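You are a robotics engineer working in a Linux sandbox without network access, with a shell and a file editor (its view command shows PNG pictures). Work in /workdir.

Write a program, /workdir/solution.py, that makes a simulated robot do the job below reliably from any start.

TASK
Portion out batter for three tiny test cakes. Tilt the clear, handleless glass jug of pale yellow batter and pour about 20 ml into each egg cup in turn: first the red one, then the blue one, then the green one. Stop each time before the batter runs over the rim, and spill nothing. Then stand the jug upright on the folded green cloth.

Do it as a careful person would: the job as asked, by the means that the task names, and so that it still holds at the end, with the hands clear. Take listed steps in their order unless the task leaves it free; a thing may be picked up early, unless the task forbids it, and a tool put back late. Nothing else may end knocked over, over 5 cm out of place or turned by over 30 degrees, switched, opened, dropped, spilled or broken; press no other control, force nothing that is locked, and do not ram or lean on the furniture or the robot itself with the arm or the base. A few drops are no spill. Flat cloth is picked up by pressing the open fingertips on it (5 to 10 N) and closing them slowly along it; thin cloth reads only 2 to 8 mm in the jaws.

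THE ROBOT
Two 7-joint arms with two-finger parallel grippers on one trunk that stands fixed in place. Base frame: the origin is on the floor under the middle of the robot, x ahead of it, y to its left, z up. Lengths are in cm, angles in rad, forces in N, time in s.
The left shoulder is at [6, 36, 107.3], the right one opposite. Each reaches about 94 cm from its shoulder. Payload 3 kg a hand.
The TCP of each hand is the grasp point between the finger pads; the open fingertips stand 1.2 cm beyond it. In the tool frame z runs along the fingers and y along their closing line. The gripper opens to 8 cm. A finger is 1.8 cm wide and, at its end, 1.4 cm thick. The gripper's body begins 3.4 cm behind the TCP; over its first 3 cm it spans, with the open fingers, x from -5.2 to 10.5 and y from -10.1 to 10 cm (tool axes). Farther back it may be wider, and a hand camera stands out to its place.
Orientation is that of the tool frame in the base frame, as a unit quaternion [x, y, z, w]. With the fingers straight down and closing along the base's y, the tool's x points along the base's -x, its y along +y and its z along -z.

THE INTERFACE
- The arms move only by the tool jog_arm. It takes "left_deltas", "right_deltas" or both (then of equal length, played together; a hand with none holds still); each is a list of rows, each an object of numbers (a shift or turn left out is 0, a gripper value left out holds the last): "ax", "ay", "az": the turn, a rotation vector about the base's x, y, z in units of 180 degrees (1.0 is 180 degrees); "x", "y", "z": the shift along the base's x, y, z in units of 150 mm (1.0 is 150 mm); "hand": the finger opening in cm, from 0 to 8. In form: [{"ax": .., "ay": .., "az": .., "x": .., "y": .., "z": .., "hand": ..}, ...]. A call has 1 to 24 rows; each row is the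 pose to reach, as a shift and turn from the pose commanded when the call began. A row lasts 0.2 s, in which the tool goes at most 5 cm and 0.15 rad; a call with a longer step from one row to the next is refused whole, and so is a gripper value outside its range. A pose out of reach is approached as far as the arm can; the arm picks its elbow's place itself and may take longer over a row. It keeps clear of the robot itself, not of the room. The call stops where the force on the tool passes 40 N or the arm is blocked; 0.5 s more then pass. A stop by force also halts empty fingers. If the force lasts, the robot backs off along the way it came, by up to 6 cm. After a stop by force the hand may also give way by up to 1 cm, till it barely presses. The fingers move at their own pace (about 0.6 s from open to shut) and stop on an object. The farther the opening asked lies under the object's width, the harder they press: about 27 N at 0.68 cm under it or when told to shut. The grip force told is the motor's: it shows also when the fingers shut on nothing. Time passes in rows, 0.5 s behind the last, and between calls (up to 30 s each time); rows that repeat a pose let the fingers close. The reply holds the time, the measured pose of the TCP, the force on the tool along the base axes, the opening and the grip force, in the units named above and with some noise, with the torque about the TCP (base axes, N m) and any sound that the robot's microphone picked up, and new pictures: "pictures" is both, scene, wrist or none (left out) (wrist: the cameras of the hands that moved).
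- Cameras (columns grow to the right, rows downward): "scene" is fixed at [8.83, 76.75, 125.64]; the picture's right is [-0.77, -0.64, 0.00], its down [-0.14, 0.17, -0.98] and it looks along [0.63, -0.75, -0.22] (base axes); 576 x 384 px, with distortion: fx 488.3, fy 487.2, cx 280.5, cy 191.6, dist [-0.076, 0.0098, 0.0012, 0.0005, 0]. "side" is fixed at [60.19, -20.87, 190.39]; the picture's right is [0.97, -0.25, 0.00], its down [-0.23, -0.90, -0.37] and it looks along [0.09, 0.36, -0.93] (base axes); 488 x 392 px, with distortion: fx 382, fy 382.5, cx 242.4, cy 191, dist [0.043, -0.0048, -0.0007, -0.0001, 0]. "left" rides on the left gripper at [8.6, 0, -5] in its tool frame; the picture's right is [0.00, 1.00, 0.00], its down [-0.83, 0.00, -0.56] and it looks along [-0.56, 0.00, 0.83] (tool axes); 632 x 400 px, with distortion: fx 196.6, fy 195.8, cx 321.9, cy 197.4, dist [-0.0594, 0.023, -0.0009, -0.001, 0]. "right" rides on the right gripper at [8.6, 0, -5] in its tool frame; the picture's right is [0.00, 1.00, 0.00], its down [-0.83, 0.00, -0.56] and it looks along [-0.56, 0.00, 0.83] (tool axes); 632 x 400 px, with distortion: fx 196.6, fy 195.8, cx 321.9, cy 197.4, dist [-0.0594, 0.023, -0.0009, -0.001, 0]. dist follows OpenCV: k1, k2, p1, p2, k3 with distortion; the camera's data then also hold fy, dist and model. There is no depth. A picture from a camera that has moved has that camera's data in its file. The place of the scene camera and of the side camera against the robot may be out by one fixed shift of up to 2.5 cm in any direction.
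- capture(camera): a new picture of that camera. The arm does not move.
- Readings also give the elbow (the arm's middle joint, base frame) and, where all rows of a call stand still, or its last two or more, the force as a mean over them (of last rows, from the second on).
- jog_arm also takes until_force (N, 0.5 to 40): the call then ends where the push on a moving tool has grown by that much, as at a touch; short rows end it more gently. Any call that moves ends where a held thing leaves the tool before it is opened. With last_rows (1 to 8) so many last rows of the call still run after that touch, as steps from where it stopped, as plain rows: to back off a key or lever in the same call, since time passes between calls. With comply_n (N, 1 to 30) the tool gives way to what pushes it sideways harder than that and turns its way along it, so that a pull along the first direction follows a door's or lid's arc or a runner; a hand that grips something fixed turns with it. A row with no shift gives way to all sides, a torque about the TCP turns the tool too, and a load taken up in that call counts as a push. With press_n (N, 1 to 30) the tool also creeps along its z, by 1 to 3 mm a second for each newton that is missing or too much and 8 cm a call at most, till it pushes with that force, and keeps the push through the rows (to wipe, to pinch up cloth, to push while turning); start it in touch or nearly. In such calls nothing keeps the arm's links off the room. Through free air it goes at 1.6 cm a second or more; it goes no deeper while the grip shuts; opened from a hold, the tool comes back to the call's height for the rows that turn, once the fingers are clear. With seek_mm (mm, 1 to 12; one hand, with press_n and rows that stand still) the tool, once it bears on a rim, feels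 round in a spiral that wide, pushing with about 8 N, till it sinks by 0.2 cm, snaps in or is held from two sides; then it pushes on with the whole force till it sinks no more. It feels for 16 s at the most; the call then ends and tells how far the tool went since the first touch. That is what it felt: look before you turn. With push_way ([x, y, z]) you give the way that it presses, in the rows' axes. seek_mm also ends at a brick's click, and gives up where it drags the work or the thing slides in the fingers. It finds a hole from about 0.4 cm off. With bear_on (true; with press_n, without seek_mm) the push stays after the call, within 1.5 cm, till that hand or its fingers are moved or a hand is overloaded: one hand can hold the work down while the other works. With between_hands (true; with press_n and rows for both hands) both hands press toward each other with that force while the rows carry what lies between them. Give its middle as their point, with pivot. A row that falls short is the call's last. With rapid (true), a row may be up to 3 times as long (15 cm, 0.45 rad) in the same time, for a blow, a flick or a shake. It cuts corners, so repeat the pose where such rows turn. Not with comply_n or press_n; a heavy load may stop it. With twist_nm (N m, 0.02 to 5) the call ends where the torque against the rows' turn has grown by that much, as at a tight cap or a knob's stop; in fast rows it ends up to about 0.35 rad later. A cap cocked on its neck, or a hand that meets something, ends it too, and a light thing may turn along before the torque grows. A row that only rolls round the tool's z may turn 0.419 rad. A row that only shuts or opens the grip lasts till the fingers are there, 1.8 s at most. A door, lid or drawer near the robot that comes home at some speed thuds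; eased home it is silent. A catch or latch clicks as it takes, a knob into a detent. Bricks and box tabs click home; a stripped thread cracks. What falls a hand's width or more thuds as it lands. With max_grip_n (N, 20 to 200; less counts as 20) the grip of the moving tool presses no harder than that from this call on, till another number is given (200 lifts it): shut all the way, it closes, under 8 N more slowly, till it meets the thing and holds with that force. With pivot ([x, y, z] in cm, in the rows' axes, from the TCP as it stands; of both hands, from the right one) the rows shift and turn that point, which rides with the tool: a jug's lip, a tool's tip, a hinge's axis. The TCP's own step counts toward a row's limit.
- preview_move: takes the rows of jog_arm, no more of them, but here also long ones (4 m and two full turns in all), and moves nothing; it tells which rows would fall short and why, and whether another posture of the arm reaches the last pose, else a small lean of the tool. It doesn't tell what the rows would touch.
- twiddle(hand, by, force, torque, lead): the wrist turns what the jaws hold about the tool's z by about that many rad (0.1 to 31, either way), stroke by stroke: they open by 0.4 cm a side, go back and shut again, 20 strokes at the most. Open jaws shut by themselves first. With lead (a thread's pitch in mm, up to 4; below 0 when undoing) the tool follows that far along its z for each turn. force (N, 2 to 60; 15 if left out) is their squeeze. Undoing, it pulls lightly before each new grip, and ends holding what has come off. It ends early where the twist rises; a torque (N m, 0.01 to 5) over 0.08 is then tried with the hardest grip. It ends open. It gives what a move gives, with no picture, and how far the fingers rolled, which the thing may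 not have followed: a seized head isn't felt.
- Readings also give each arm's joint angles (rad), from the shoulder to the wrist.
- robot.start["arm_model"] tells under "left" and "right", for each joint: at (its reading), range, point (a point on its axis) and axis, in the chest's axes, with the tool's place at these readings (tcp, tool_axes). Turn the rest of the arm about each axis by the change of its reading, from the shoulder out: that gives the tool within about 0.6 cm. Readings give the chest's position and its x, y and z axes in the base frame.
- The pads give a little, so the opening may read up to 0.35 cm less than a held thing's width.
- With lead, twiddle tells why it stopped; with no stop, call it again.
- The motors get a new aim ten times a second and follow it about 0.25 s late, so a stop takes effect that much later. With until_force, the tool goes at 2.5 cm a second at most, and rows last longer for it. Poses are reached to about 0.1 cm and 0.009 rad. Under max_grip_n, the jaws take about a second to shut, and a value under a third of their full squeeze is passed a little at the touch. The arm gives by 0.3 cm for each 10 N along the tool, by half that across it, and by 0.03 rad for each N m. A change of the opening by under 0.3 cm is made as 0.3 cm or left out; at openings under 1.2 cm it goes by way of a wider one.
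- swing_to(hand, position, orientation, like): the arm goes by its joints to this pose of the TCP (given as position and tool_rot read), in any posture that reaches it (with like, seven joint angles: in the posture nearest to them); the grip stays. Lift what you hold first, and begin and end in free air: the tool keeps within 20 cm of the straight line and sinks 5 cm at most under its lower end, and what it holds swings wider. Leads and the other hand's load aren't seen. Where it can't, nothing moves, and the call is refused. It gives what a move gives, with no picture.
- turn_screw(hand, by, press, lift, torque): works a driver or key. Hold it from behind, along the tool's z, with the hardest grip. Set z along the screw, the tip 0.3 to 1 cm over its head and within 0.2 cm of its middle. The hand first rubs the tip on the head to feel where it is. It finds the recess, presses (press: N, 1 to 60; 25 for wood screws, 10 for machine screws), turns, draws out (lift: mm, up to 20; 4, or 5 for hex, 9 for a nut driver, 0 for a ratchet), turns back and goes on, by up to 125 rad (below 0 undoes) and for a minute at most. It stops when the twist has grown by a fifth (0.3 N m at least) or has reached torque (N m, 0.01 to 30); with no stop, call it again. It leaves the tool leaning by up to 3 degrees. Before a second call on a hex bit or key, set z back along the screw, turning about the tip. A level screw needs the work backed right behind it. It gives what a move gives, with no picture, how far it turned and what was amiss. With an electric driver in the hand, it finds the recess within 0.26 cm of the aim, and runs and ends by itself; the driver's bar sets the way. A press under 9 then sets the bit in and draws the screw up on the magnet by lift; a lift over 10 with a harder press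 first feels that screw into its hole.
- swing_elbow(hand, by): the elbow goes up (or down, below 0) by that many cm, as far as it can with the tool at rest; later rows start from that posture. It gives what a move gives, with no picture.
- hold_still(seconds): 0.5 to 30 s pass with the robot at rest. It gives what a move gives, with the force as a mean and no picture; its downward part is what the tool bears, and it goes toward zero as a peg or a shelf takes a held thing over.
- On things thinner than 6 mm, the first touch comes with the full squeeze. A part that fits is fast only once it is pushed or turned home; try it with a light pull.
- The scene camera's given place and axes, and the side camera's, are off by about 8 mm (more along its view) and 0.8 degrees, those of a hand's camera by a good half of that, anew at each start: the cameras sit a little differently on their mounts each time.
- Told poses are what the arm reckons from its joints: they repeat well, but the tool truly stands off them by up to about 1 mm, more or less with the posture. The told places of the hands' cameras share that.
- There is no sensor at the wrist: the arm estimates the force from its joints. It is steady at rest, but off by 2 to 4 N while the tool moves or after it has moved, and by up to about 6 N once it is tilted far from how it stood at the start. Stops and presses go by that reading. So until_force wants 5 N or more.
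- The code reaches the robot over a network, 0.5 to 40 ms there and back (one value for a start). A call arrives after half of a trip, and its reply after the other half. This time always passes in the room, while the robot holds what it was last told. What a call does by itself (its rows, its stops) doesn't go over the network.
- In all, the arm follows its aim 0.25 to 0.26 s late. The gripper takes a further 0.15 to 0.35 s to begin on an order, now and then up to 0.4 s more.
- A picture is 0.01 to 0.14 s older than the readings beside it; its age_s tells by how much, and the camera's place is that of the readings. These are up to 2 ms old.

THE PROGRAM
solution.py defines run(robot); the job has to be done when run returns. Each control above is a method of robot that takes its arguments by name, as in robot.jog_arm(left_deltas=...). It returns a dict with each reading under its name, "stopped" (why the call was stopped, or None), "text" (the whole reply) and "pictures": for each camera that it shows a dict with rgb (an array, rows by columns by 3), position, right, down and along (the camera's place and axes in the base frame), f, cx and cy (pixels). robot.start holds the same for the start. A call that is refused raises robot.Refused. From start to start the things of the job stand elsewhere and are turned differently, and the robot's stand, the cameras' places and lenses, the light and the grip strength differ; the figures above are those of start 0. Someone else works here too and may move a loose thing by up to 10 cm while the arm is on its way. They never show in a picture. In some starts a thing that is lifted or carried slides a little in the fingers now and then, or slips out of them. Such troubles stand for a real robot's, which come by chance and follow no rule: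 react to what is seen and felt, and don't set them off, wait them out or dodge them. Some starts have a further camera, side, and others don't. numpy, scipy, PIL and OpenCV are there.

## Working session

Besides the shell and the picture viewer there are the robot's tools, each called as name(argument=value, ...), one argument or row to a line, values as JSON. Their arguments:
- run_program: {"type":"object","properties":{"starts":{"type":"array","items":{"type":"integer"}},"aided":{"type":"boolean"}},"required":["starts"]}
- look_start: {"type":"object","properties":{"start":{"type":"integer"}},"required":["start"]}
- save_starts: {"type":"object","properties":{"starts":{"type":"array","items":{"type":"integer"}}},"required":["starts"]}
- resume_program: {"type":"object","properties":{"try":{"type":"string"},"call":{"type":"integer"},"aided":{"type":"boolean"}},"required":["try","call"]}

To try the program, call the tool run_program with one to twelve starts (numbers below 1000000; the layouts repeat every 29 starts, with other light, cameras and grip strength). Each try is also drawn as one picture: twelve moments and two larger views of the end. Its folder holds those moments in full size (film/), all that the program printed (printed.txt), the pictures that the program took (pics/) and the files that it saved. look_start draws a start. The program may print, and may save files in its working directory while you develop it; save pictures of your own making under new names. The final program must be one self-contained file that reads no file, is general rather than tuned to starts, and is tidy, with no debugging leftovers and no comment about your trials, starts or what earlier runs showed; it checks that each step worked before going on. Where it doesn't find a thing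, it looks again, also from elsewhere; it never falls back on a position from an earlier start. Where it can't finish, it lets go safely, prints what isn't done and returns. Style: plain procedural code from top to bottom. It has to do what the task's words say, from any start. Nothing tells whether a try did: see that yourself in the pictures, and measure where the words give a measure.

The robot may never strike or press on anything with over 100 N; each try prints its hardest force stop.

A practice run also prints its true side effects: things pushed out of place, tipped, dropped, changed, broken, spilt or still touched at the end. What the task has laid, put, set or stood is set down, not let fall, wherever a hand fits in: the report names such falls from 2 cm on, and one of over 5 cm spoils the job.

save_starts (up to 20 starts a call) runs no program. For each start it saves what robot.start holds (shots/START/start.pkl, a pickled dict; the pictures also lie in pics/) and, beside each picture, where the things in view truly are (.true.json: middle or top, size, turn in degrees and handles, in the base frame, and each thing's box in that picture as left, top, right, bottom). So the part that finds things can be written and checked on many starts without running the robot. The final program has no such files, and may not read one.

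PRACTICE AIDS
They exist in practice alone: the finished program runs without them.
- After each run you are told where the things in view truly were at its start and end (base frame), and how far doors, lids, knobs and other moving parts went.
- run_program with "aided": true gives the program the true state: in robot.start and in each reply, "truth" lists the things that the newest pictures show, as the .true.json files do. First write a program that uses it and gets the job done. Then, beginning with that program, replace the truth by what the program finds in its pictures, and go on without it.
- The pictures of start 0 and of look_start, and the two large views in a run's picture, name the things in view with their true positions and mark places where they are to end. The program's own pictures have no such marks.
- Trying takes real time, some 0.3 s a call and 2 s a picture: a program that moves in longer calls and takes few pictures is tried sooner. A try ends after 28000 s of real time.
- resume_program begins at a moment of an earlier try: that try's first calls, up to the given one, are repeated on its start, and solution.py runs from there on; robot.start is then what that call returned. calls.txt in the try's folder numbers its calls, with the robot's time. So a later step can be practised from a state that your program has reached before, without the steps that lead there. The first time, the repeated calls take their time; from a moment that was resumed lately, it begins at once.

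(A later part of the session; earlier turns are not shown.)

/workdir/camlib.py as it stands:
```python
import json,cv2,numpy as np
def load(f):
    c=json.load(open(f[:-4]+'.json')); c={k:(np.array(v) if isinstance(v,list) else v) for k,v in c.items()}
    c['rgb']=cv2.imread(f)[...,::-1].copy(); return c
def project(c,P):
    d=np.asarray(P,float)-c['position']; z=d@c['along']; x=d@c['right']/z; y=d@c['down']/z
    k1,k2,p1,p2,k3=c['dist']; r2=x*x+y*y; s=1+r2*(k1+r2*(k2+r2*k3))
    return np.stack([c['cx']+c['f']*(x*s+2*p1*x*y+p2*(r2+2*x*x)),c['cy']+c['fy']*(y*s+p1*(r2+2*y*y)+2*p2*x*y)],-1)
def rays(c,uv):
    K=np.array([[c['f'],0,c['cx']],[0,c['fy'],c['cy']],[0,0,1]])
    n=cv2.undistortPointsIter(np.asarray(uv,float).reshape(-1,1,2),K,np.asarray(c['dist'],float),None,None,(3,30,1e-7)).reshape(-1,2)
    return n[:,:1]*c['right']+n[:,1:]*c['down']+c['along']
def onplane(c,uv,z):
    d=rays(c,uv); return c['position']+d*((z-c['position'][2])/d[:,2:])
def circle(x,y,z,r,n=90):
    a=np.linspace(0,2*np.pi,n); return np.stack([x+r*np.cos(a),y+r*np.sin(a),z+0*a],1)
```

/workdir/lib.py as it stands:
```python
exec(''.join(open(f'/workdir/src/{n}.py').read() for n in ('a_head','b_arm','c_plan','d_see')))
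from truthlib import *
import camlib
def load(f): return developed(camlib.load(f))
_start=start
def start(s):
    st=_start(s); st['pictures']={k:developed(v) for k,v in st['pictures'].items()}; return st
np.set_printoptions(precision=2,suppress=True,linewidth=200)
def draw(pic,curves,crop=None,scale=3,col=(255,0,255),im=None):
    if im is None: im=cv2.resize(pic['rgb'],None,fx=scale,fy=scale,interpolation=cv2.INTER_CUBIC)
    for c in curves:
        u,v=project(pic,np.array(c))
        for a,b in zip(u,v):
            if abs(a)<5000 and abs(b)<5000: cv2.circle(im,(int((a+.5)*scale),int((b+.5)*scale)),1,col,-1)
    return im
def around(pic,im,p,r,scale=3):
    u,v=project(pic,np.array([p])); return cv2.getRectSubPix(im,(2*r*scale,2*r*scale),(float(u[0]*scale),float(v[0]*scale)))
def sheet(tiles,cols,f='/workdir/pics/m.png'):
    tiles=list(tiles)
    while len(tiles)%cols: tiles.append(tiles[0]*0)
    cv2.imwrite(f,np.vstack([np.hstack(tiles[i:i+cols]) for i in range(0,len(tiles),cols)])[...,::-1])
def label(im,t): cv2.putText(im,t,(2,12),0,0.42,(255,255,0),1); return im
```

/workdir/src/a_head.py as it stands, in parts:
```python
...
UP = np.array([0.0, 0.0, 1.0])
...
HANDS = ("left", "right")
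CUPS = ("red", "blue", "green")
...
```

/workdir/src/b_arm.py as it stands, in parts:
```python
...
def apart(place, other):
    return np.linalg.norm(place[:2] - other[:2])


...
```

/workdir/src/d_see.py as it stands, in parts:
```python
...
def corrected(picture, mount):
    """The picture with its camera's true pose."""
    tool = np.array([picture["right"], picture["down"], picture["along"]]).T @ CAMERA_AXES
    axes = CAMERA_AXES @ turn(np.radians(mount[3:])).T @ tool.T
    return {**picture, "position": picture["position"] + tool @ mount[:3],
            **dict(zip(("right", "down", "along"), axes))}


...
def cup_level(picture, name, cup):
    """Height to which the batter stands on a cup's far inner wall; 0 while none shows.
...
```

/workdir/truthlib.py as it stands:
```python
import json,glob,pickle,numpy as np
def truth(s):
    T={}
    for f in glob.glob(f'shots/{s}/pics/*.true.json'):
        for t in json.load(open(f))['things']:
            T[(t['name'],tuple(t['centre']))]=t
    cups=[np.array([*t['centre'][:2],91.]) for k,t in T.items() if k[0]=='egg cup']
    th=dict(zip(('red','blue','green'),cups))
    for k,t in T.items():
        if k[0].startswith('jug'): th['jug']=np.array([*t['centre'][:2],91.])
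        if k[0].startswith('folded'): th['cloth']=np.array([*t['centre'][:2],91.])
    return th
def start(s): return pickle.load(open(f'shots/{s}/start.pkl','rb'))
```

```bash
cd /workdir; grep -v 'T\[.*egg' runs/008_start1/printed.txt | cut -c1-220 | grep -v camera_mount | head -170
```

```text
  T[0] jug [71.2 -7.3 97. ] -155.0 0 t 0.0
  T[0] fol [78.2 41.3 91.8] 78.0 0 t 0.0
[2] t=0.0 search {'red': [62.6, -19.1], 'blue': [82.9, -28.0], 'green': [61.5, -37.7], 'jug': [70.7, -7.9], 'cloth': [77.0, 41.5]}
[3] t=3.3 plan_pour ((-1, 'red'), {'cost': 13.0, 'heading': np.float64(2.6186665758134318), 'rise': 0.0, 'watch': array([  68.46,   -8.88,   98.33, -120.  ,   24.  ])})
[3] t=3.3 plan_pour ((-1, 'blue'), {'cost': np.float64(17.452114301857875), 'heading': np.float64(15.930646989571187), 'rise': 0.0, 'watch': array([ 83.44, -13.08, 101.33, -65.  ,  24.  ])})
[3] t=3.3 plan_pour ((-1, 'green'), {'cost': 16.0, 'heading': np.float64(0.24771755530107464), 'rise': 0.0, 'watch': array([  65.34,  -23.38,  101.33, -105.  ,   24.  ])})
[3] t=3.3 plan_pour ((1, 'red'), {'cost': 13.0, 'heading': np.float64(69.61866657581344), 'rise': 0.0, 'watch': array([ 56.65,  -8.88,  98.33, -60.  ,  24.  ])})
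[3] t=3.3 plan_pour ((1, 'blue'), {'cost': 13.0, 'heading': np.float64(66.93064698957119), 'rise': 0.0, 'watch': array([ 77.04, -17.77,  98.33, -60.  ,  24.  ])})
[3] t=3.3 plan_pour ((1, 'green'), {'cost': 16.0, 'heading': np.float64(51.24771755530107), 'rise': 0.0, 'watch': array([ 57.68, -23.38, 101.33, -75.  ,  24.  ])})
[6] t=11.0 look ('right', 'jug', True, array([71.14, -7.13, 91.  ]))
[8] t=13.2 look ('right', 'jug', True, array([71.23, -7.3 , 91.  ]))
  T[13] jug [71.5 -7.4 97.9] -154.0 0 t 20.4
[13] t=20.4 take_jug (('right', -1), ('right', -1), np.float64(7.246841982055801), array([ 70.79,  -7.07,  97.9 , -27.52,  12.  ]), 7.83, 40.0)
[13] t=20.4 plan_pour ((-1, 'red'), {'cost': 13.0, 'heading': np.float64(2.6186665758134318), 'rise': 0.0, 'watch': array([  68.46,   -8.88,   98.33, -120.  ,   24.  ])})
  T[14] in hand [ 0.02 -0.03  0.75  0.31] w 7.83 yaw-heading 21.286026495128738
[16] t=28.6 look ('left', 'red', True, array([ 63.  , -18.66,  91.  ]))
[16] t=28.6 cup_level red 0.00 0.0 ml  tilt 28.0 27.6
[19] t=34.4 cup_level red 0.00 0.0 ml  tilt 50.8 50.9
[21] t=35.2 cup_level red 0.00 0.0 ml  tilt 51.1 50.9
[23] t=36.0 cup_level red 0.00 0.0 ml  tilt 51.4 51.7
[25] t=36.8 cup_level red 0.00 0.0 ml  tilt 51.7 51.6
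[27] t=37.6 cup_level red 0.00 0.0 ml  tilt 52.0 52.1
[29] t=38.4 cup_level red 0.00 0.0 ml  tilt 52.3 52.1
[31] t=39.2 cup_level red 0.00 0.0 ml  tilt 52.6 52.8
[33] t=40.0 cup_level red 0.00 0.0 ml  tilt 52.9 52.7
[35] t=40.8 cup_level red 0.00 0.0 ml  tilt 53.2 53.2
[37] t=41.6 cup_level red 0.00 0.0 ml  tilt 53.5 53.2
[39] t=42.4 cup_level red 0.00 0.0 ml  tilt 53.8 53.9
[41] t=43.2 cup_level red 0.00 0.0 ml  tilt 54.1 54.3
[43] t=44.0 cup_level red 0.00 0.0 ml  tilt 54.4 54.3
[45] t=44.8 cup_level red 1.26 6.6 ml  tilt 54.7 54.8
[46] t=44.8 cup_level red 1.33 7.1 ml  tilt 54.7 54.8
[47] t=44.8 cup_level red 1.46 8.0 ml  tilt 54.7 54.8
[48] t=44.8 cup_level red 1.81 10.4 ml  tilt 54.7 54.8
[49] t=44.8 cup_level red 1.88 10.9 ml  tilt 54.7 54.8
[50] t=44.8 cup_level red 1.91 11.1 ml  tilt 54.7 54.8
[51] t=44.8 cup_level red 2.35 14.5 ml  tilt 54.7 54.8
[52] t=44.8 cup_level red 2.25 13.6 ml  tilt 54.7 54.8
[53] t=44.8 cup_level red 2.23 13.5 ml  tilt 54.7 54.8
[54] t=44.8 cup_level red 2.37 14.6 ml  tilt 54.7 54.8
[55] t=44.8 cup_level red 2.38 14.7 ml  tilt 54.7 54.8
[57] t=48.7 cup_level red 2.58 16.4 ml  tilt 55.0 55.0
[58] t=48.7 cup_level red 2.60 16.5 ml  tilt 55.0 55.0
[59] t=48.7 cup_level red 2.53 16.0 ml  tilt 55.0 55.0
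[60] t=48.7 cup_level red 2.60 16.5 ml  tilt 55.0 55.0
[61] t=48.7 cup_level red 2.65 17.0 ml  tilt 55.0 55.0
[62] t=48.7 cup_level red 2.67 17.1 ml  tilt 55.0 55.0
[63] t=48.7 cup_level red 2.68 17.2 ml  tilt 55.0 55.0
[64] t=48.7 cup_level red 2.74 17.7 ml  tilt 55.0 55.0
[65] t=48.7 cup_level red 2.80 18.2 ml  tilt 55.0 55.0
[66] t=48.7 cup_level red 2.79 18.1 ml  tilt 55.0 55.0
[67] t=48.7 cup_level red 2.83 18.5 ml  tilt 55.0 55.0
[68] t=48.7 cup_level red 2.84 18.6 ml  tilt 55.0 55.0
[70] t=52.9 cup_level red 2.85 18.7 ml  tilt 55.3 55.4
[71] t=52.9 cup_level red 2.86 18.8 ml  tilt 55.3 55.4
[72] t=52.9 cup_level red 2.86 18.8 ml  tilt 55.3 55.4
[73] t=52.9 cup_level red 2.95 19.5 ml  tilt 55.3 55.4
[76] t=59.6 pour ('red', np.True_, np.float64(53.84149940664167))
[77] t=59.6 look ('left', 'red', True, array([ 62.99, -18.67,  91.  ]))
[77] t=59.6 cup_level red 3.03 20.3 ml  tilt 28.0 28.1
The red cup holds about 20 ml.
[78] t=64.4 plan_pour ((-1, 'blue'), {'cost': np.float64(17.452114301857875), 'heading': np.float64(15.930646989571187), 'rise': 0.0, 'watch': array([ 83.44, -13.08, 101.33, -65.  ,  24.  ])})
[81] t=73.4 look ('left', 'blue', True, array([ 83.49, -27.52,  91.  ]))
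[81] t=73.4 cup_level blue 0.00 0.0 ml  tilt 28.0 28.0
[84] t=79.2 cup_level blue 0.00 0.0 ml  tilt 53.8 53.6
[86] t=80.0 cup_level blue 0.00 0.0 ml  tilt 54.1 54.1
[88] t=80.8 cup_level blue 0.00 0.0 ml  tilt 54.4 54.7
[90] t=81.5 cup_level blue 0.00 0.0 ml  tilt 54.7 54.7
[92] t=82.3 cup_level blue 0.00 0.0 ml  tilt 55.0 55.2
[94] t=83.2 cup_level blue 1.03 5.0 ml  tilt 55.3 55.0
[95] t=83.2 cup_level blue 1.19 6.2 ml  tilt 55.3 55.0
[96] t=83.2 cup_level blue 1.46 8.0 ml  tilt 55.3 55.0
[97] t=83.2 cup_level blue 1.49 8.2 ml  tilt 55.3 55.0
[98] t=83.2 cup_level blue 1.67 9.5 ml  tilt 55.3 55.0
[99] t=83.2 cup_level blue 1.69 9.6 ml  tilt 55.3 55.0
[100] t=83.2 cup_level blue 1.89 11.0 ml  tilt 55.3 55.0
[101] t=83.2 cup_level blue 1.97 11.6 ml  tilt 55.3 55.0
[102] t=83.2 cup_level blue 2.10 12.5 ml  tilt 55.3 55.0
[103] t=83.2 cup_level blue 2.26 13.8 ml  tilt 55.3 55.0
[104] t=83.2 cup_level blue 2.28 13.9 ml  tilt 55.3 55.0
[105] t=83.2 cup_level blue 2.29 14.0 ml  tilt 55.3 55.0
[106] t=83.2 cup_level blue 2.40 14.9 ml  tilt 55.3 55.0
[107] t=83.2 cup_level blue 2.36 14.6 ml  tilt 55.3 55.0
[109] t=88.0 cup_level blue 2.46 15.4 ml  tilt 55.6 55.6
[110] t=88.0 cup_level blue 2.68 17.2 ml  tilt 55.6 55.6
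[111] t=88.0 cup_level blue 2.44 15.2 ml  tilt 55.6 55.6
[112] t=88.0 cup_level blue 2.47 15.4 ml  tilt 55.6 55.6
[113] t=88.0 cup_level blue 2.45 15.3 ml  tilt 55.6 55.6
[114] t=88.0 cup_level blue 2.47 15.5 ml  tilt 55.6 55.6
[115] t=88.0 cup_level blue 2.43 15.1 ml  tilt 55.6 55.6
[117] t=90.7 cup_level blue 2.66 17.0 ml  tilt 55.9 55.6
[118] t=90.7 cup_level blue 2.54 16.0 ml  tilt 55.9 55.6
[119] t=90.7 cup_level blue 2.58 16.3 ml  tilt 55.9 55.6
[120] t=90.7 cup_level blue 2.56 16.2 ml  tilt 55.9 55.6
[121] t=90.7 cup_level blue 2.65 16.9 ml  tilt 55.9 55.6
[122] t=90.7 cup_level blue 2.65 16.9 ml  tilt 55.9 55.6
[123] t=90.7 cup_level blue 2.64 16.9 ml  tilt 55.9 55.6
[125] t=93.4 cup_level blue 2.63 16.8 ml  tilt 56.2 56.1
[126] t=93.4 cup_level blue 2.63 16.8 ml  tilt 56.2 56.1
[127] t=93.4 cup_level blue 2.59 16.4 ml  tilt 56.2 56.1
[128] t=93.4 cup_level blue 2.71 17.4 ml  tilt 56.2 56.1
[129] t=93.4 cup_level blue 2.72 17.5 ml  tilt 56.2 56.1
[130] t=93.4 cup_level blue 2.72 17.5 ml  tilt 56.2 56.1
[131] t=93.4 cup_level blue 2.72 17.5 ml  tilt 56.2 56.1
[133] t=96.1 cup_level blue 2.82 18.4 ml  tilt 56.5 56.8
[134] t=96.1 cup_level blue 2.83 18.5 ml  tilt 56.5 56.8
[135] t=96.1 cup_level blue 2.88 18.9 ml  tilt 56.5 56.8
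[136] t=96.1 cup_level blue 2.89 19.0 ml  tilt 56.5 56.8
[137] t=96.1 cup_level blue 2.93 19.4 ml  tilt 56.5 56.8
[140] t=103.1 pour ('blue', np.True_, np.float64(55.04149940664164))
[141] t=103.1 look ('left', 'blue', True, array([ 83.5 , -27.46,  91.  ]))
[141] t=103.1 cup_level blue 3.26 22.5 ml  tilt 28.0 28.0
The blue cup holds about 23 ml.
[142] t=108.2 plan_pour ((-1, 'green'), {'cost': 16.0, 'heading': np.float64(0.24771755530107464), 'rise': 0.0, 'watch': array([  65.34,  -23.38,  101.33, -105.  ,   24.  ])})
[145] t=116.8 look ('left', 'green', True, array([ 61.97, -37.33,  91.  ]))
[145] t=116.8 cup_level green 0.00 0.0 ml  tilt 28.0 28.3
[148] t=122.5 cup_level green 0.00 0.0 ml  tilt 55.0 55.0
[150] t=123.3 cup_level green 0.00 0.0 ml  tilt 55.3 55.0
[152] t=124.1 cup_level green 0.00 0.0 ml  tilt 55.6 55.7
[154] t=124.9 cup_level green 0.00 0.0 ml  tilt 55.9 55.7
[156] t=125.7 cup_level green 0.00 0.0 ml  tilt 56.2 56.1
[158] t=126.5 cup_level green 0.00 0.0 ml  tilt 56.5 56.7
[160] t=127.3 cup_level green 0.00 0.0 ml  tilt 56.8 56.6
[162] t=128.1 cup_level green 0.00 0.0 ml  tilt 57.1 57.0
[164] t=128.9 cup_level green 1.08 5.4 ml  tilt 57.4 57.7
[165] t=128.9 cup_level green 1.36 7.3 ml  tilt 57.4 57.7
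[166] t=128.9 cup_level green 1.84 10.7 ml  tilt 57.4 57.7
[167] t=128.9 cup_level green 2.05 12.1 ml  tilt 57.4 57.7
[168] t=128.9 cup_level green 2.26 13.8 ml  tilt 57.4 57.7
[169] t=128.9 cup_level green 2.27 13.8 ml  tilt 57.4 57.7
[170] t=128.9 cup_level green 2.48 15.5 ml  tilt 57.4 57.7
[171] t=128.9 cup_level green 2.62 16.7 ml  tilt 57.4 57.7
[172] t=128.9 cup_level green 2.54 16.1 ml  tilt 57.4 57.7
[173] t=128.9 cup_level green 2.62 16.7 ml  tilt 57.4 57.7
[174] t=128.9 cup_level green 2.64 16.9 ml  tilt 57.4 57.7
[175] t=128.9 cup_level green 2.73 17.6 ml  tilt 57.4 57.7
[176] t=128.9 cup_level green 2.74 17.7 ml  tilt 57.4 57.7
[177] t=128.9 cup_level green 4.30 34.6 ml  tilt 57.4 57.7
[180] t=138.4 pour ('green', np.True_, np.float64(55.94149940664162))
[181] t=138.4 look ('left', 'green', True, array([ 61.99, -37.31,  91.  ]))
[181] t=138.4 cup_level green 4.30 34.6 ml  tilt 28.0 28.2
The green cup holds about 35 ml.
[184] t=148.4 look ('left', None, False, None)
  [186] STOP stopped in row 11 (right hand): the force on the tool changed by as much as was asked; the [[-3.4, 2.7, 0.7], [-0.7, -0.6, -5.9]] [[53.99, 39.98, 120.98], [63.02, -3.85, 96.95]]
  T[188] jug [63.8 -4.  97. ] -139.0 0 t 156.0
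[188] t=156.0 leave_jug ((array([63.99, -4.  , 91.  ]), np.float64(-12.116259324955124)), None)
Stopped, because the left arm did not get to its pose: None. Not done: standing the jug on the cloth.
end 192 170.8
```

```bash
cd /workdir; grep -v 'T\[.*egg' runs/008_start4/printed.txt | grep -v -e cup_level -e camera_mount| cut -c1-260 | tail -22; tail -14 runs/008_start4/calls.txt | cut -c1-300; tail -8 runs/008_start1/calls.txt | cut -c1-400; python3 - <<'E'
import pickle, numpy as np
for s in (1,4):
    L=pickle.load(open(f'runs/008_start{s}/log.pkl','rb'))['log'] if True else None
    for e in L[-12:]:
        r=e['reading']
        if 'left_position' in r: print(s,e['n'],e['kind'],r['left_position'],r['left_tool_rot'],r['left_joint angles'],r['left_elbow'],r['left_wrist_force'],r['left_width'],e['pose'] and np.round(e['pose']['left'],1))
E
```

```text
[135] t=105.0 look ('left', 'blue', True, array([ 83.96, -20.99,  91.  ]))
The blue cup holds about 22 ml.
[136] t=110.0 plan_pour ((1, 'green'), {'cost': 13.0, 'heading': np.float64(55.40686490880203), 'rise': 0.0, 'watch': array([ 65.23, -23.03,  98.33, -60.  ,  24.  ])})
[139] t=118.7 look ('left', 'green', True, array([ 70.77, -32.61,  91.  ]))
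[200] t=151.5 pour ('green', np.True_, np.float64(57.755707656711714))
[201] t=151.5 look ('left', 'green', True, array([ 70.82, -32.62,  91.  ]))
The green cup holds about 21 ml.
[204] t=160.1 look ('left', None, False, None)
  [206] STOP stopped in row 12 (right hand): the force on the tool changed by as much as was asked; the [[-1.8, -0.1, 0.3], [0.3, 1.6, -2.9]] [[53.98, 39.99, 120.96], [62.78, -20.82, 96.87]]
  T[208] jug [ 63.5 -20.2  97. ] -64.0 0 t 168.4
[208] t=168.4 leave_jug ((array([ 63.46, -20.  ,  91.  ]), np.float64(46.55272024090935)), None)
[212] t=180.7 look ('left', 'jug', True, array([ 63.27, -20.28,  91.  ]))
[214] t=182.8 look ('left', 'jug', True, array([ 63.49, -20.22,  91.  ]))
  T[218] jug [ 63.8 -20.3  97. ] -63.0 0 t 189.7
  T[219] jug [ 63.8 -20.3  98. ] -63.0 0 t 190.6
[219] t=190.6 take_jug (('left', -1), ('left', -1), np.float64(6.433779072229014), array([ 62.99, -20.19,  97.9 ,  -3.28,  12.  ]), 7.75, 42.3)
  T[220] in hand [-3.79 -0.01  0.88  2.71] w 7.92 yaw-heading 5.978542207066397
[222] t=197.1 look ('left', 'cloth', True, array([79. , 36.5, 91. ]))
[224] t=198.4 look ('left', 'cloth', True, array([79.5, 37. , 91. ]))
Stopped, because the left arm did not get to its pose: None. Not done: standing the jug on the cloth.
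The hands could not be cleared, because the left arm did not get to its pose: None.
end 226 206.3
213 182.8 s jog_arm
214 182.8 s capture
215 184.5 s jog_arm
216 186.2 s jog_arm
217 187.9 s jog_arm
218 189.7 s jog_arm
219 190.6 s jog_arm
220 196.0 s jog_arm
221 197.1 s jog_arm
222 197.1 s capture
223 198.4 s jog_arm
224 198.4 s capture
225 200.7 s jog_arm
226 206.3 s jog_arm
185 149.6 s jog_arm
186 152.3 s jog_arm
187 153.9 s jog_arm
188 156.0 s jog_arm
189 161.2 s swing_to
190 164.9 s jog_arm
191 167.9 s jog_arm
192 170.8 s jog_arm
1 182 jog_arm [53.96, 40.01, 120.98] [0.777, -0.261, 0.542, 0.183] [-0.183, -0.541, -0.089, 2.536, 1.424, 0.822, 1.311] [-3.2, 35.11, 138.6] [-2.9, 2.4, 0.7] 7.99 [  65.3  -23.4  101.3 -105.    24. ]
1 183 jog_arm [53.98, 39.97, 120.98] [0.777, -0.262, 0.542, 0.183] [-0.182, -0.541, -0.089, 2.536, 1.424, 0.822, 1.311] [-3.2, 35.11, 138.6] [-3.4, 2.6, 1.1] 7.99 [ 54.   40.  121.  -37.2  20. ]
1 185 jog_arm [53.98, 39.98, 120.98] [0.777, -0.262, 0.542, 0.183] [-0.182, -0.541, -0.089, 2.536, 1.424, 0.822, 1.311] [-3.2, 35.11, 138.6] [-3.4, 3.0, 1.1] 7.99 [ 54.   40.  121.  -37.2  20. ]
1 186 jog_arm [53.99, 39.98, 120.98] [0.777, -0.262, 0.542, 0.183] [-0.182, -0.541, -0.089, 2.536, 1.424, 0.822, 1.311] [-3.2, 35.11, 138.6] [-3.4, 2.7, 0.7] 7.99 [ 54.   40.  121.  -37.2  20. ]
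1 187 jog_arm [53.98, 39.98, 120.98] [0.777, -0.262, 0.542, 0.183] [-0.182, -0.541, -0.089, 2.536, 1.424, 0.822, 1.311] [-3.2, 35.11, 138.6] [-3.5, 2.7, 0.8] 7.99 [ 54.   40.  121.  -37.2  20. ]
1 188 jog_arm [53.98, 39.98, 120.98] [0.777, -0.262, 0.542, 0.183] [-0.182, -0.539, -0.089, 2.536, 1.424, 0.822, 1.311] [-3.2, 35.11, 138.6] [-3.4, 2.9, 1.2] 7.99 [ 54.   40.  121.  -37.2  20. ]
1 189 swing_to [53.99, 40.01, 121.08] [0.753, 0.325, 0.526, -0.226] [0.047, -0.541, 0.063, 2.534, -1.435, 0.831, -1.307] [-3.22, 35.9, 138.6] [2.3, -1.2, -1.6] 7.99 [ 54.   40.  121.  -37.2  20. ]
1 190 jog_arm [54.0, 40.02, 121.05] [0.753, 0.326, 0.525, -0.227] [0.045, -0.539, 0.065, 2.534, -1.433, 0.834, -1.307] [-3.22, 35.9, 138.6] [2.6, -0.9, -2.1] 7.99 [ 54.   40.  121.   46.8  20. ]
1 191 jog_arm [54.19, 2.12, 112.06] [0.78, 0.088, 0.615, -0.071] [0.321, -0.052, 0.506, 2.283, -1.686, 1.007, -0.93] [9.99, 30.4, 139.19] [-0.3, -0.7, 0.4] 7.99 [ 54.   40.  121.   46.8  20. ]
1 192 jog_arm [54.0, 40.12, 121.0] [0.753, 0.325, 0.527, -0.225] [0.054, -0.539, 0.054, 2.536, -1.443, 0.831, -1.302] [-3.21, 36.02, 138.6] [1.7, -1.5, -0.4] 7.99 [ 54.2   2.1 112.1  13.   13.5]
4 215 jog_arm [57.69, -19.91, 96.89] [0.777, -0.022, 0.629, 0.017] [0.583, 0.693, 0.485, 1.717, -2.075, 1.157, -0.857] [25.41, 18.58, 127.0] [0.0, -0.5, 0.8] 8.01 [ 57.5 -19.9  96.9  -3.3  12. ]
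4 216 jog_arm [61.75, -20.1, 96.83] [0.777, -0.022, 0.629, 0.017] [0.546, 0.764, 0.485, 1.602, -2.112, 1.107, -0.906] [27.21, 18.62, 125.1] [-1.4, 0.5, 2.1] 8.01 [ 57.7 -19.9  96.9  -3.3  12. ]
4 217 jog_arm [62.9, -20.2, 96.91] [0.777, -0.022, 0.629, 0.016] [0.545, 0.785, 0.478, 1.564, -2.117, 1.089, -0.92] [27.59, 18.49, 124.5] [-2.8, 0.1, 1.2] 8.01 [ 61.7 -20.1  96.9  -3.3  12. ]
4 218 jog_arm [62.96, -20.22, 96.93] [0.776, -0.022, 0.63, 0.018] [0.546, 0.785, 0.476, 1.562, -2.119, 1.089, -0.916] [27.58, 18.52, 124.41] [-0.5, 0.0, 1.2] 7.75 [ 63.  -20.2  96.9  -3.3  12. ]
4 219 jog_arm [62.98, -20.2, 97.87] [0.776, -0.022, 0.63, 0.017] [0.541, 0.768, 0.48, 1.567, -2.107, 1.082, -0.93] [27.4, 18.71, 124.9] [0.1, 1.2, -5.7] 7.75 [ 63.  -20.2  96.9  -3.3  12. ]
4 220 jog_arm [67.11, 22.39, 104.89] [0.741, 0.241, 0.597, -0.194] [0.166, 0.185, 0.284, 2.187, -1.813, 1.108, -0.787] [18.98, 31.49, 136.88] [-1.5, 2.5, -3.2] 7.92 [ 63.  -20.2  97.9  -3.3  12. ]
4 221 jog_arm [67.56, 26.65, 104.54] [0.731, 0.268, 0.589, -0.217] [0.134, 0.183, 0.25, 2.196, -1.806, 1.114, -0.78] [19.2, 32.09, 136.88] [1.3, 1.8, -3.0] 7.92 [ 67.2  22.4 104.9  36.2  12. ]
4 223 jog_arm [69.27, 27.95, 104.57] [0.727, 0.276, 0.589, -0.221] [0.12, 0.218, 0.234, 2.149, -1.82, 1.105, -0.784] [20.32, 32.29, 136.41] [-0.2, 2.5, -2.1] 7.92 [ 67.6  26.6 104.6  40.2  12. ]
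4 225 jog_arm [78.89, 36.22, 102.32] [0.718, 0.272, 0.6, -0.225] [-0.005, 0.456, 0.171, 1.869, -1.991, 0.991, -0.785] [27.2, 34.71, 132.11] [-2.4, -1.3, 27.0] 7.92 [ 69.2  27.9 104.6  41.4  12. ]
4 226 jog_arm [65.43, -9.35, 103.19] [0.785, 0.036, 0.618, -0.027] [0.401, 0.522, 0.463, 1.791, -1.977, 1.044, -0.922] [24.99, 23.9, 131.01] [0.4, -0.1, -2.0] 7.92 [ 78.9  36.2 102.3  41.3  10.3]
```

View /workdir/runs/008_start4/film.png

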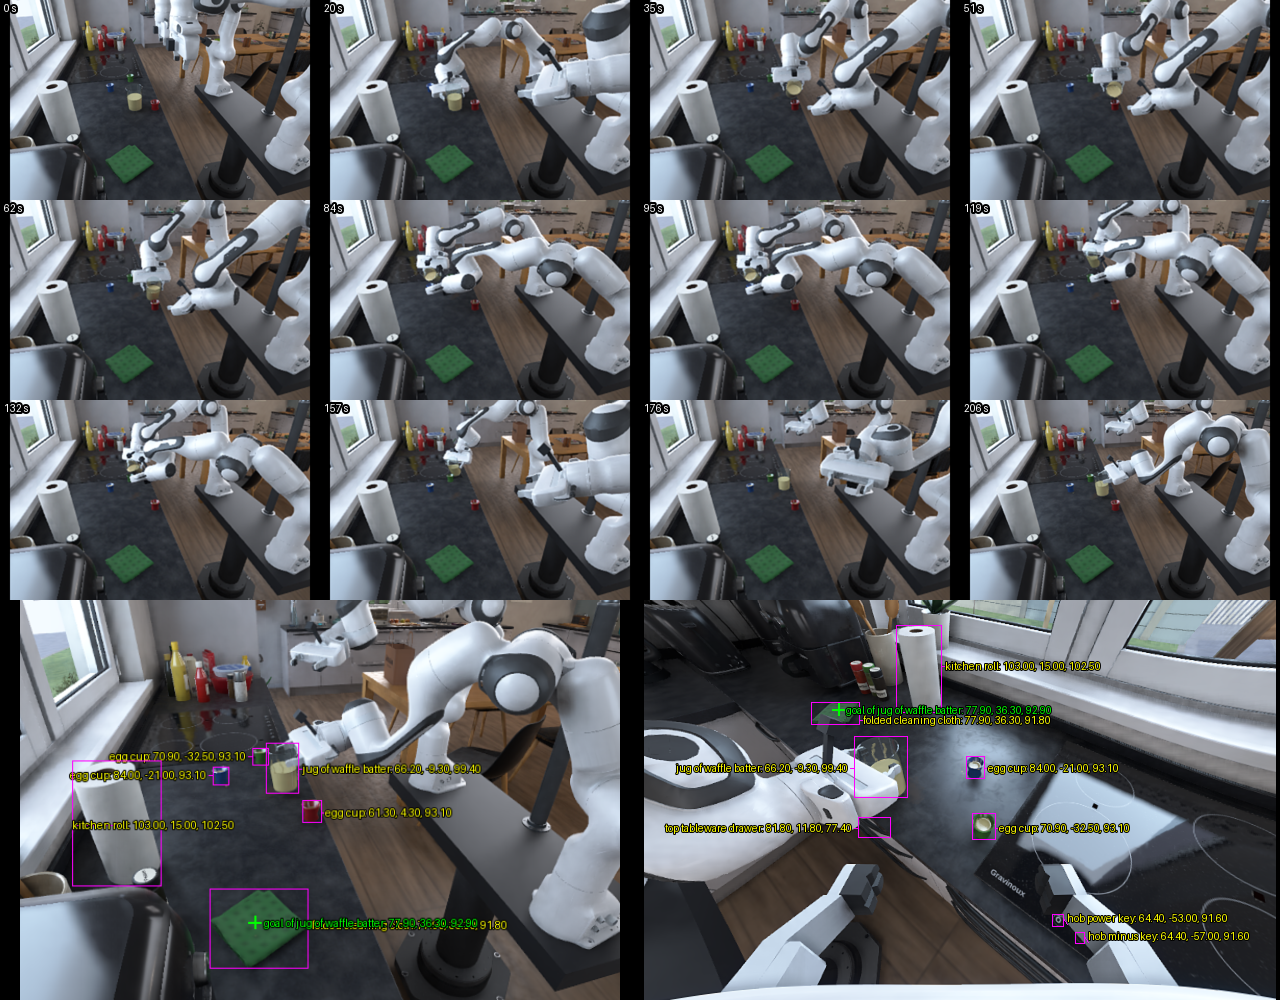

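```bash
cd /workdir; grep -v 'T\[.*egg' runs/008_start3/printed.txt | grep -v -e cup_level -e camera_mount -e plan_pour| cut -c1-200 | head -50; grep -v 'T\[.*egg' runs/008_start0/printed.txt | grep -v -e cup_level -e plan_pour| cut -c1-200 | head -14; ls runs/008_start0/pics | head -20; ls runs/008_start4/pics | tail -16
```

```text
  T[0] jug [71.8  6.9 97. ] -38.0 0 t 0.0
  T[0] fol [72.1 26.3 91.8] 134.0 0 t 0.0
[2] t=0.0 search {'red': [68.6, -3.7], 'blue': [81.6, -11.7], 'green': [62.3, -26.8], 'jug': [71.6, 6.7], 'cloth': [71.5, 25.5]}
[6] t=11.6 look ('right', 'jug', True, array([71.86,  6.93, 91.  ]))
[8] t=13.7 look ('right', 'jug', True, array([71.99,  6.77, 91.  ]))
  T[11] jug [72.3  6.5 97. ] -38.0 0 t 18.2
  T[13] jug [72.4  6.5 97.9] -38.0 0 t 20.9
[13] t=20.9 take_jug (('right', -1), ('right', -1), np.float64(5.301607798568934), array([ 71.59,   7.07,  97.9 , -37.96,  12.  ]), 7.48, 21.2)
  T[14] in hand [ 0.05 -0.04  0.88  0.05] w 7.48 yaw-heading 35.77576322927973
[16] t=29.0 look ('left', 'red', True, array([68.99, -3.75, 91.  ]))
[75] t=61.5 pour ('red', np.True_, np.float64(62.69666978552395))
[76] t=61.5 look ('left', 'red', True, array([68.99, -3.74, 91.  ]))
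The red cup holds about 21 ml.
[80] t=73.7 look ('left', 'blue', True, array([ 82.35, -11.93,  91.  ]))
[121] t=99.2 pour ('blue', np.True_, np.float64(63.896669785523926))
[122] t=99.2 look ('left', 'blue', True, array([ 82.37, -11.83,  91.  ]))
The blue cup holds about 21 ml.
  T[124] in hand [-0.16 -0.04  1.27 -0.05] w 7.5 yaw-heading 35.56552989233302
[126] t=113.4 look ('left', 'green', True, array([ 63.11, -26.96,  91.  ]))
[151] t=132.9 pour ('green', np.True_, np.float64(63.89666978552391))
[152] t=132.9 look ('left', 'green', True, array([ 63.09, -26.93,  91.  ]))
[158] t=145.1 pour ('green', np.True_, np.float64(62.39666978552391))
[159] t=145.1 look ('left', 'green', True, array([ 63.09, -26.92,  91.  ]))
[165] t=157.2 pour ('green', np.True_, np.float64(60.89666978552391))
[166] t=157.2 look ('left', 'green', True, array([ 63.12, -26.88,  91.  ]))
[172] t=170.3 pour ('green', np.True_, np.float64(59.39666978552391))
[176] t=180.8 look ('left', 'green', True, array([ 63.09, -26.98,  91.  ]))
  T[177] in hand [-0.86 -0.01  1.57 -3.28] w 7.56 yaw-heading 0.145664848608277
[267] t=221.3 pour ('green', np.True_, np.float64(61.19666978552388))
[268] t=221.3 look ('left', 'green', True, array([ 63.12, -26.91,  91.  ]))
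The green cup holds about 17 ml.
  T[270] in hand [-1.11  0.04  1.8  -2.37] w 7.58 yaw-heading 35.93776663493111
  T[271] in hand [-1.06 -0.05  1.83  2.91] w 7.58 yaw-heading 35.87206906479054
[272] t=232.6 look ('right', 'cloth', False, array([71.5, 25.5, 91. ]))
[273] t=232.6 search {'red': [69.0, -3.7], 'blue': [82.4, -11.8], 'green': [63.1, -26.9], 'jug': [72.3, 6.5], 'cloth': [72.0, 26.5]}
[275] t=234.0 look ('right', 'cloth', False, array([72. , 26.5, 91. ]))
[276] t=234.0 search {'red': [69.0, -3.7], 'blue': [82.4, -11.8], 'green': [63.1, -26.9], 'jug': [72.3, 6.5], 'cloth': [72.5, 27.0]}
[278] t=235.7 look ('right', 'cloth', False, array([72.5, 27. , 91. ]))
[279] t=235.7 search {'red': [69.0, -3.7], 'blue': [82.4, -11.8], 'green': [63.1, -26.9], 'jug': [72.3, 6.5], 'cloth': [72.5, 27.0]}
[281] t=237.1 look ('right', 'cloth', False, array([72.5, 27. , 91. ]))
[282] t=237.1 search {'red': [69.0, -3.7], 'blue': [82.4, -11.8], 'green': [63.1, -26.9], 'jug': [72.3, 6.5], 'cloth': [72.5, 27.0]}
[284] t=238.3 look ('right', 'cloth', False, array([72.5, 27. , 91. ]))
[285] t=238.3 search {'red': [69.0, -3.7], 'blue': [82.4, -11.8], 'green': [63.1, -26.9], 'jug': [72.3, 6.5], 'cloth': [72.5, 27.0]}
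[287] t=239.6 look ('right', 'cloth', False, array([72.5, 27. , 91. ]))
[288] t=239.6 search {'red': [69.0, -3.7], 'blue': [82.4, -11.8], 'green': [63.1, -26.9], 'jug': [72.3, 6.5], 'cloth': [72.5, 27.0]}
[290] t=240.9 look ('right', 'cloth', False, array([72.5, 27. , 91. ]))
[291] t=240.9 search {'red': [69.0, -3.7], 'blue': [82.4, -11.8], 'green': [63.1, -26.9], 'jug': [72.3, 6.5], 'cloth': [72.5, 27.0]}
[293] t=242.2 look ('right', 'cloth', False, array([72.5, 27. , 91. ]))
[294] t=242.2 search {'red': [69.0, -3.7], 'blue': [82.4, -11.8], 'green': [63.1, -26.9], 'jug': [72.3, 6.5], 'cloth': [72.5, 27.0]}
[296] t=243.5 look ('right', 'cloth', False, array([72.5, 27. , 91. ]))
  T[0] jug [72.5 17.4 97. ] -79.0 0 t 0.0
  T[0] fol [79.2 38.9 91.8] 153.0 0 t 0.0
[2] t=0.0 search {'red': [68.1, -3.2], 'blue': [83.6, -10.5], 'green': [64.7, -21.3], 'jug': [72.6, 17.2], 'cloth': [79.5, 38.5]}
[6] t=13.1 camera_mount (array([ 0.21,  0.11, -0.1 , -0.13, -0.33, -0.16]), np.float64(1.0))
[6] t=13.1 look ('right', 'jug', True, array([73.02, 17.38, 91.  ]))
[8] t=15.2 look ('right', 'jug', False, array([73.02, 17.38, 91.  ]))
[10] t=20.3 camera_mount (array([ 0.48, -0.47,  0.15, -0.32, -0.68, -0.04]), np.float64(1.0))
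[11] t=20.3 search {'red': [68.0, -2.1], 'blue': [83.3, -10.1], 'green': [64.7, -20.2], 'jug': [72.4, 17.8], 'cloth': [79.0, 39.0]}
[11] t=20.3 take_jug (('right', -1), None, None, array([ 54.  , -40.  , 121.  , -46.76,  20.  ]), 8.0, 0.1)
[13] t=27.0 look ('right', 'jug', True, array([73.19, 17.35, 91.  ]))
[15] t=29.0 look ('right', 'jug', False, array([73.19, 17.35, 91.  ]))
[18] t=34.9 search {'red': [68.0, -2.1], 'blue': [83.3, -10.1], 'green': [64.7, -20.1], 'jug': [72.4, 17.7], 'cloth': [79.0, 39.0]}
[18] t=34.9 take_jug (('right', -1), None, None, array([ 54.  , -40.  , 121.  , -46.76,  20.  ]), 8.0, 0.0)
[20] t=42.8 look ('right', 'jug', True, array([73.13, 17.31, 91.  ]))
000_left.json
000_left.png
000_right.json
000_right.png
000_scene.json
000_scene.png
000_side.json
000_side.png
001_left.json
001_left.png
002_right.json
002_right.png
007_right.json
007_right.png
010_right.json
010_right.png
013_left.json
013_left.png
014_right.json
014_right.png
217_left.json
217_left.png
218_left.json
218_left.png
223_left.json
223_left.png
227_left.json
227_left.png
237_left.json
237_left.png
239_left.json
239_left.png
249_left.json
249_left.png
251_left.json
251_left.png
```

```bash
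cd /workdir; grep cup_level runs/008_start3/printed.txt | grep green | awk '{printf "%s %s %s %s | ", $1,$5,$6,$9} END{print ""}' | cut -c1-2500; python3 - <<'E'
import pickle, numpy as np, glob
exec(open('lib.py').read())
def pics(run):
    D=pickle.load(open(f'runs/{run}/log.pkl','rb')); L=D['log']
    caps=[e for e in L if e['kind']=='capture']
    fs=sorted(glob.glob(f'runs/{run}/pics/*.png'))[4:] if len(glob.glob(f'runs/{run}/pics/000_*.png'))==4 else sorted(glob.glob(f'runs/{run}/pics/*.png'))[3:]
    print(len(caps),len(fs))
    return D,caps,fs
for r in ('008_start1','008_start3'):
    D,caps,fs=pics(r); print(fs[:3],fs[-3:],[c['n'] for c in caps[:3]],[c['n'] for c in caps[-3:]])
E
```

```text
[126] 0.00 0.0 28.0 | [129] 0.00 0.0 63.9 | [131] 0.00 0.0 64.2 | [133] 0.00 0.0 64.5 | [135] 0.00 0.0 64.8 | [137] 0.00 0.0 65.1 | [139] 1.21 6.3 65.4 | [140] 1.43 7.8 65.4 | [141] 1.76 10.1 65.4 | [142] 1.98 11.7 65.4 | [143] 2.20 13.3 65.4 | [144] 2.23 13.5 65.4 | [145] 2.27 13.8 65.4 | [146] 2.28 13.9 65.4 | [147] 2.34 14.4 65.4 | [148] 4.30 34.6 65.4 | [152] 2.62 16.7 28.0 | [155] 4.30 34.6 63.9 | [159] 2.63 16.8 28.0 | [162] 4.30 34.6 62.4 | [166] 2.60 16.5 28.0 | [169] 4.30 34.6 60.9 | [176] 2.53 15.9 28.0 | [179] 2.52 15.8 59.4 | [181] 2.54 16.0 59.7 | [182] 2.52 15.9 59.7 | [183] 2.54 16.0 59.7 | [184] 2.53 15.9 59.7 | [185] 2.53 15.9 59.7 | [186] 2.54 16.0 59.7 | [187] 2.54 16.1 59.7 | [189] 2.51 15.8 60.0 | [190] 2.51 15.7 60.0 | [191] 2.50 15.7 60.0 | [192] 2.51 15.7 60.0 | [193] 2.50 15.7 60.0 | [194] 2.50 15.7 60.0 | [195] 2.50 15.7 60.0 | [197] 2.50 15.7 60.3 | [198] 2.51 15.8 60.3 | [199] 2.51 15.7 60.3 | [200] 2.51 15.8 60.3 | [201] 2.51 15.8 60.3 | [202] 2.52 15.9 60.3 | [203] 2.50 15.7 60.3 | [205] 2.50 15.7 60.6 | [206] 2.51 15.7 60.6 | [207] 2.51 15.8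 60.6 | [208] 2.52 15.8 60.6 | [209] 2.51 15.7 60.6 | [210] 2.52 15.9 60.6 | [211] 2.51 15.7 60.6 | [213] 2.51 15.7 60.9 | [214] 2.51 15.7 60.9 | [215] 2.50 15.7 60.9 | [216] 2.49 15.6 60.9 | [217] 2.50 15.7 60.9 | [218] 2.52 15.8 60.9 | [219] 2.51 15.8 60.9 | [221] 2.50 15.7 61.2 | [222] 2.53 15.9 61.2 | [223] 2.51 15.8 61.2 | [224] 2.51 15.8 61.2 | [225] 2.51 15.8 61.2 | [226] 2.51 15.8 61.2 | [227] 2.50 15.7 61.2 | [229] 2.51 15.8 61.5 | [230] 2.51 15.8 61.5 | [231] 2.50 15.7 61.5 | [232] 2.51 15.8 61.5 | [233] 2.50 15.7 61.5 | [234] 2.51 15.8 61.5 | [235] 2.51 15.8 61.5 | [237] 2.50 15.7 61.8 | [238] 2.51 15.8 61.8 | [239] 2.51 15.7 61.8 | [240] 2.51 15.8 61.8 | [241] 2.55 16.1 61.8 | [242] 2.51 15.7 61.8 | [243] 2.50 15.7 61.8 | [245] 2.49 15.6 62.1 | [246] 2.48 15.6 62.1 | [247] 2.49 15.6 62.1 | [248] 2.50 15.7 62.1 | [249] 2.50 15.7 62.1 | [250] 2.51 15.8 62.1 | [251] 2.54 16.0 62.1 | [253] 2.52 15.8 62.4 | [254] 2.52 15.8 62.4 | [255] 2.53 15.9 62.4 | [256] 2.55 16.1 62.4 | [257] 2.54 16.0 62.4 | [258] 2.52 15.9 62.4 | [259] 2.55 16.1 62.4 | [261] 2.47 15.4 62.7 | [262] 2.49 15.6 62.7 | [263] 2.50 15.7 62.7 | [264] 4.30 34.6 62.7 | [268] 2.67 17.1 28.0 | 
118 118
['runs/008_start1/pics/001_left.png', 'runs/008_start1/pics/002_right.png', 'runs/008_start1/pics/007_right.png'] ['runs/008_start1/pics/197_left.png', 'runs/008_start1/pics/202_left.png', 'runs/008_start1/pics/206_left.png'] [1, 2, 6] [177, 181, 184]
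194 194
['runs/008_start3/pics/001_left.png', 'runs/008_start3/pics/002_right.png', 'runs/008_start3/pics/007_right.png'] ['runs/008_start3/pics/334_left.png', 'runs/008_start3/pics/336_right.png', 'runs/008_start3/pics/337_left.png'] [1, 2, 6] [303, 305, 306]
```

```bash
cd /workdir; cat > runlib.py <<'E'
import pickle, glob
exec(open('/workdir/lib.py').read())
class Run:
    def __init__(s,run):
        s.name=run; s.D=pickle.load(open(f'/workdir/runs/{run}/log.pkl','rb')); s.L=s.D['log']
        fs=[f for f in sorted(glob.glob(f'/workdir/runs/{run}/pics/*.png'),key=lambda f:int(f.split('/')[-1].split('_')[0])) if '/000_' not in f]
        caps=[e for e in s.L if e['kind']=='capture']; assert len(caps)==len(fs),(len(caps),len(fs))
        s.file={e['n']:f for e,f in zip(caps,fs)}; s.caps=caps; s.e={e['n']:e for e in s.L}
    def pic(s,n):
        p=load(s.file[n]); cam=s.e[n]['cam']
        return corrected(p,s.D['mount'][cam][0]) if cam in HANDS else p
    def truth(s,n,name,near=None):
        for e in s.L[n::-1]:
            c=[t for t in e['reading'].get('truth',[]) if t['name'].startswith(name)]
            if near is not None: c=[t for t in c if apart(np.array(t['centre']),np.array(near))<3]
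            if c: return c[0]
    def reading(s,n):
        for e in s.L[n::-1]:
            if 'clock' in e['reading']: return e['reading']
E
python3 - <<'E'
exec(open('runlib.py').read())
T=[]
for r,ns in (('008_start1',[48,66,77,100,130,141,145,166,176,177,181]),('008_start3',[60,76,100,122,126,147,148,152,155,179,264,268]),('008_start4',[77])):
    R=Run(r)
    for n in ns:
        if n not in R.file: n+=1
        p=R.pic(n); e=R.e[n]
        name=min(CUPS,key=lambda k:np.linalg.norm(np.cross(e['things'][k]-p['position'],p['along'])))
        c=e['things'][name]
        im=cv2.resize(p['rgb'],None,fx=4,fy=4,interpolation=cv2.INTER_CUBIC)
        T.append(label(around(p,im,c+UP*3.5,26,4),f'{r[-1]} {n} {cup_level(p,name,c):.2f}'))
sheet(T,6)
E
```

```text
(no output)
```

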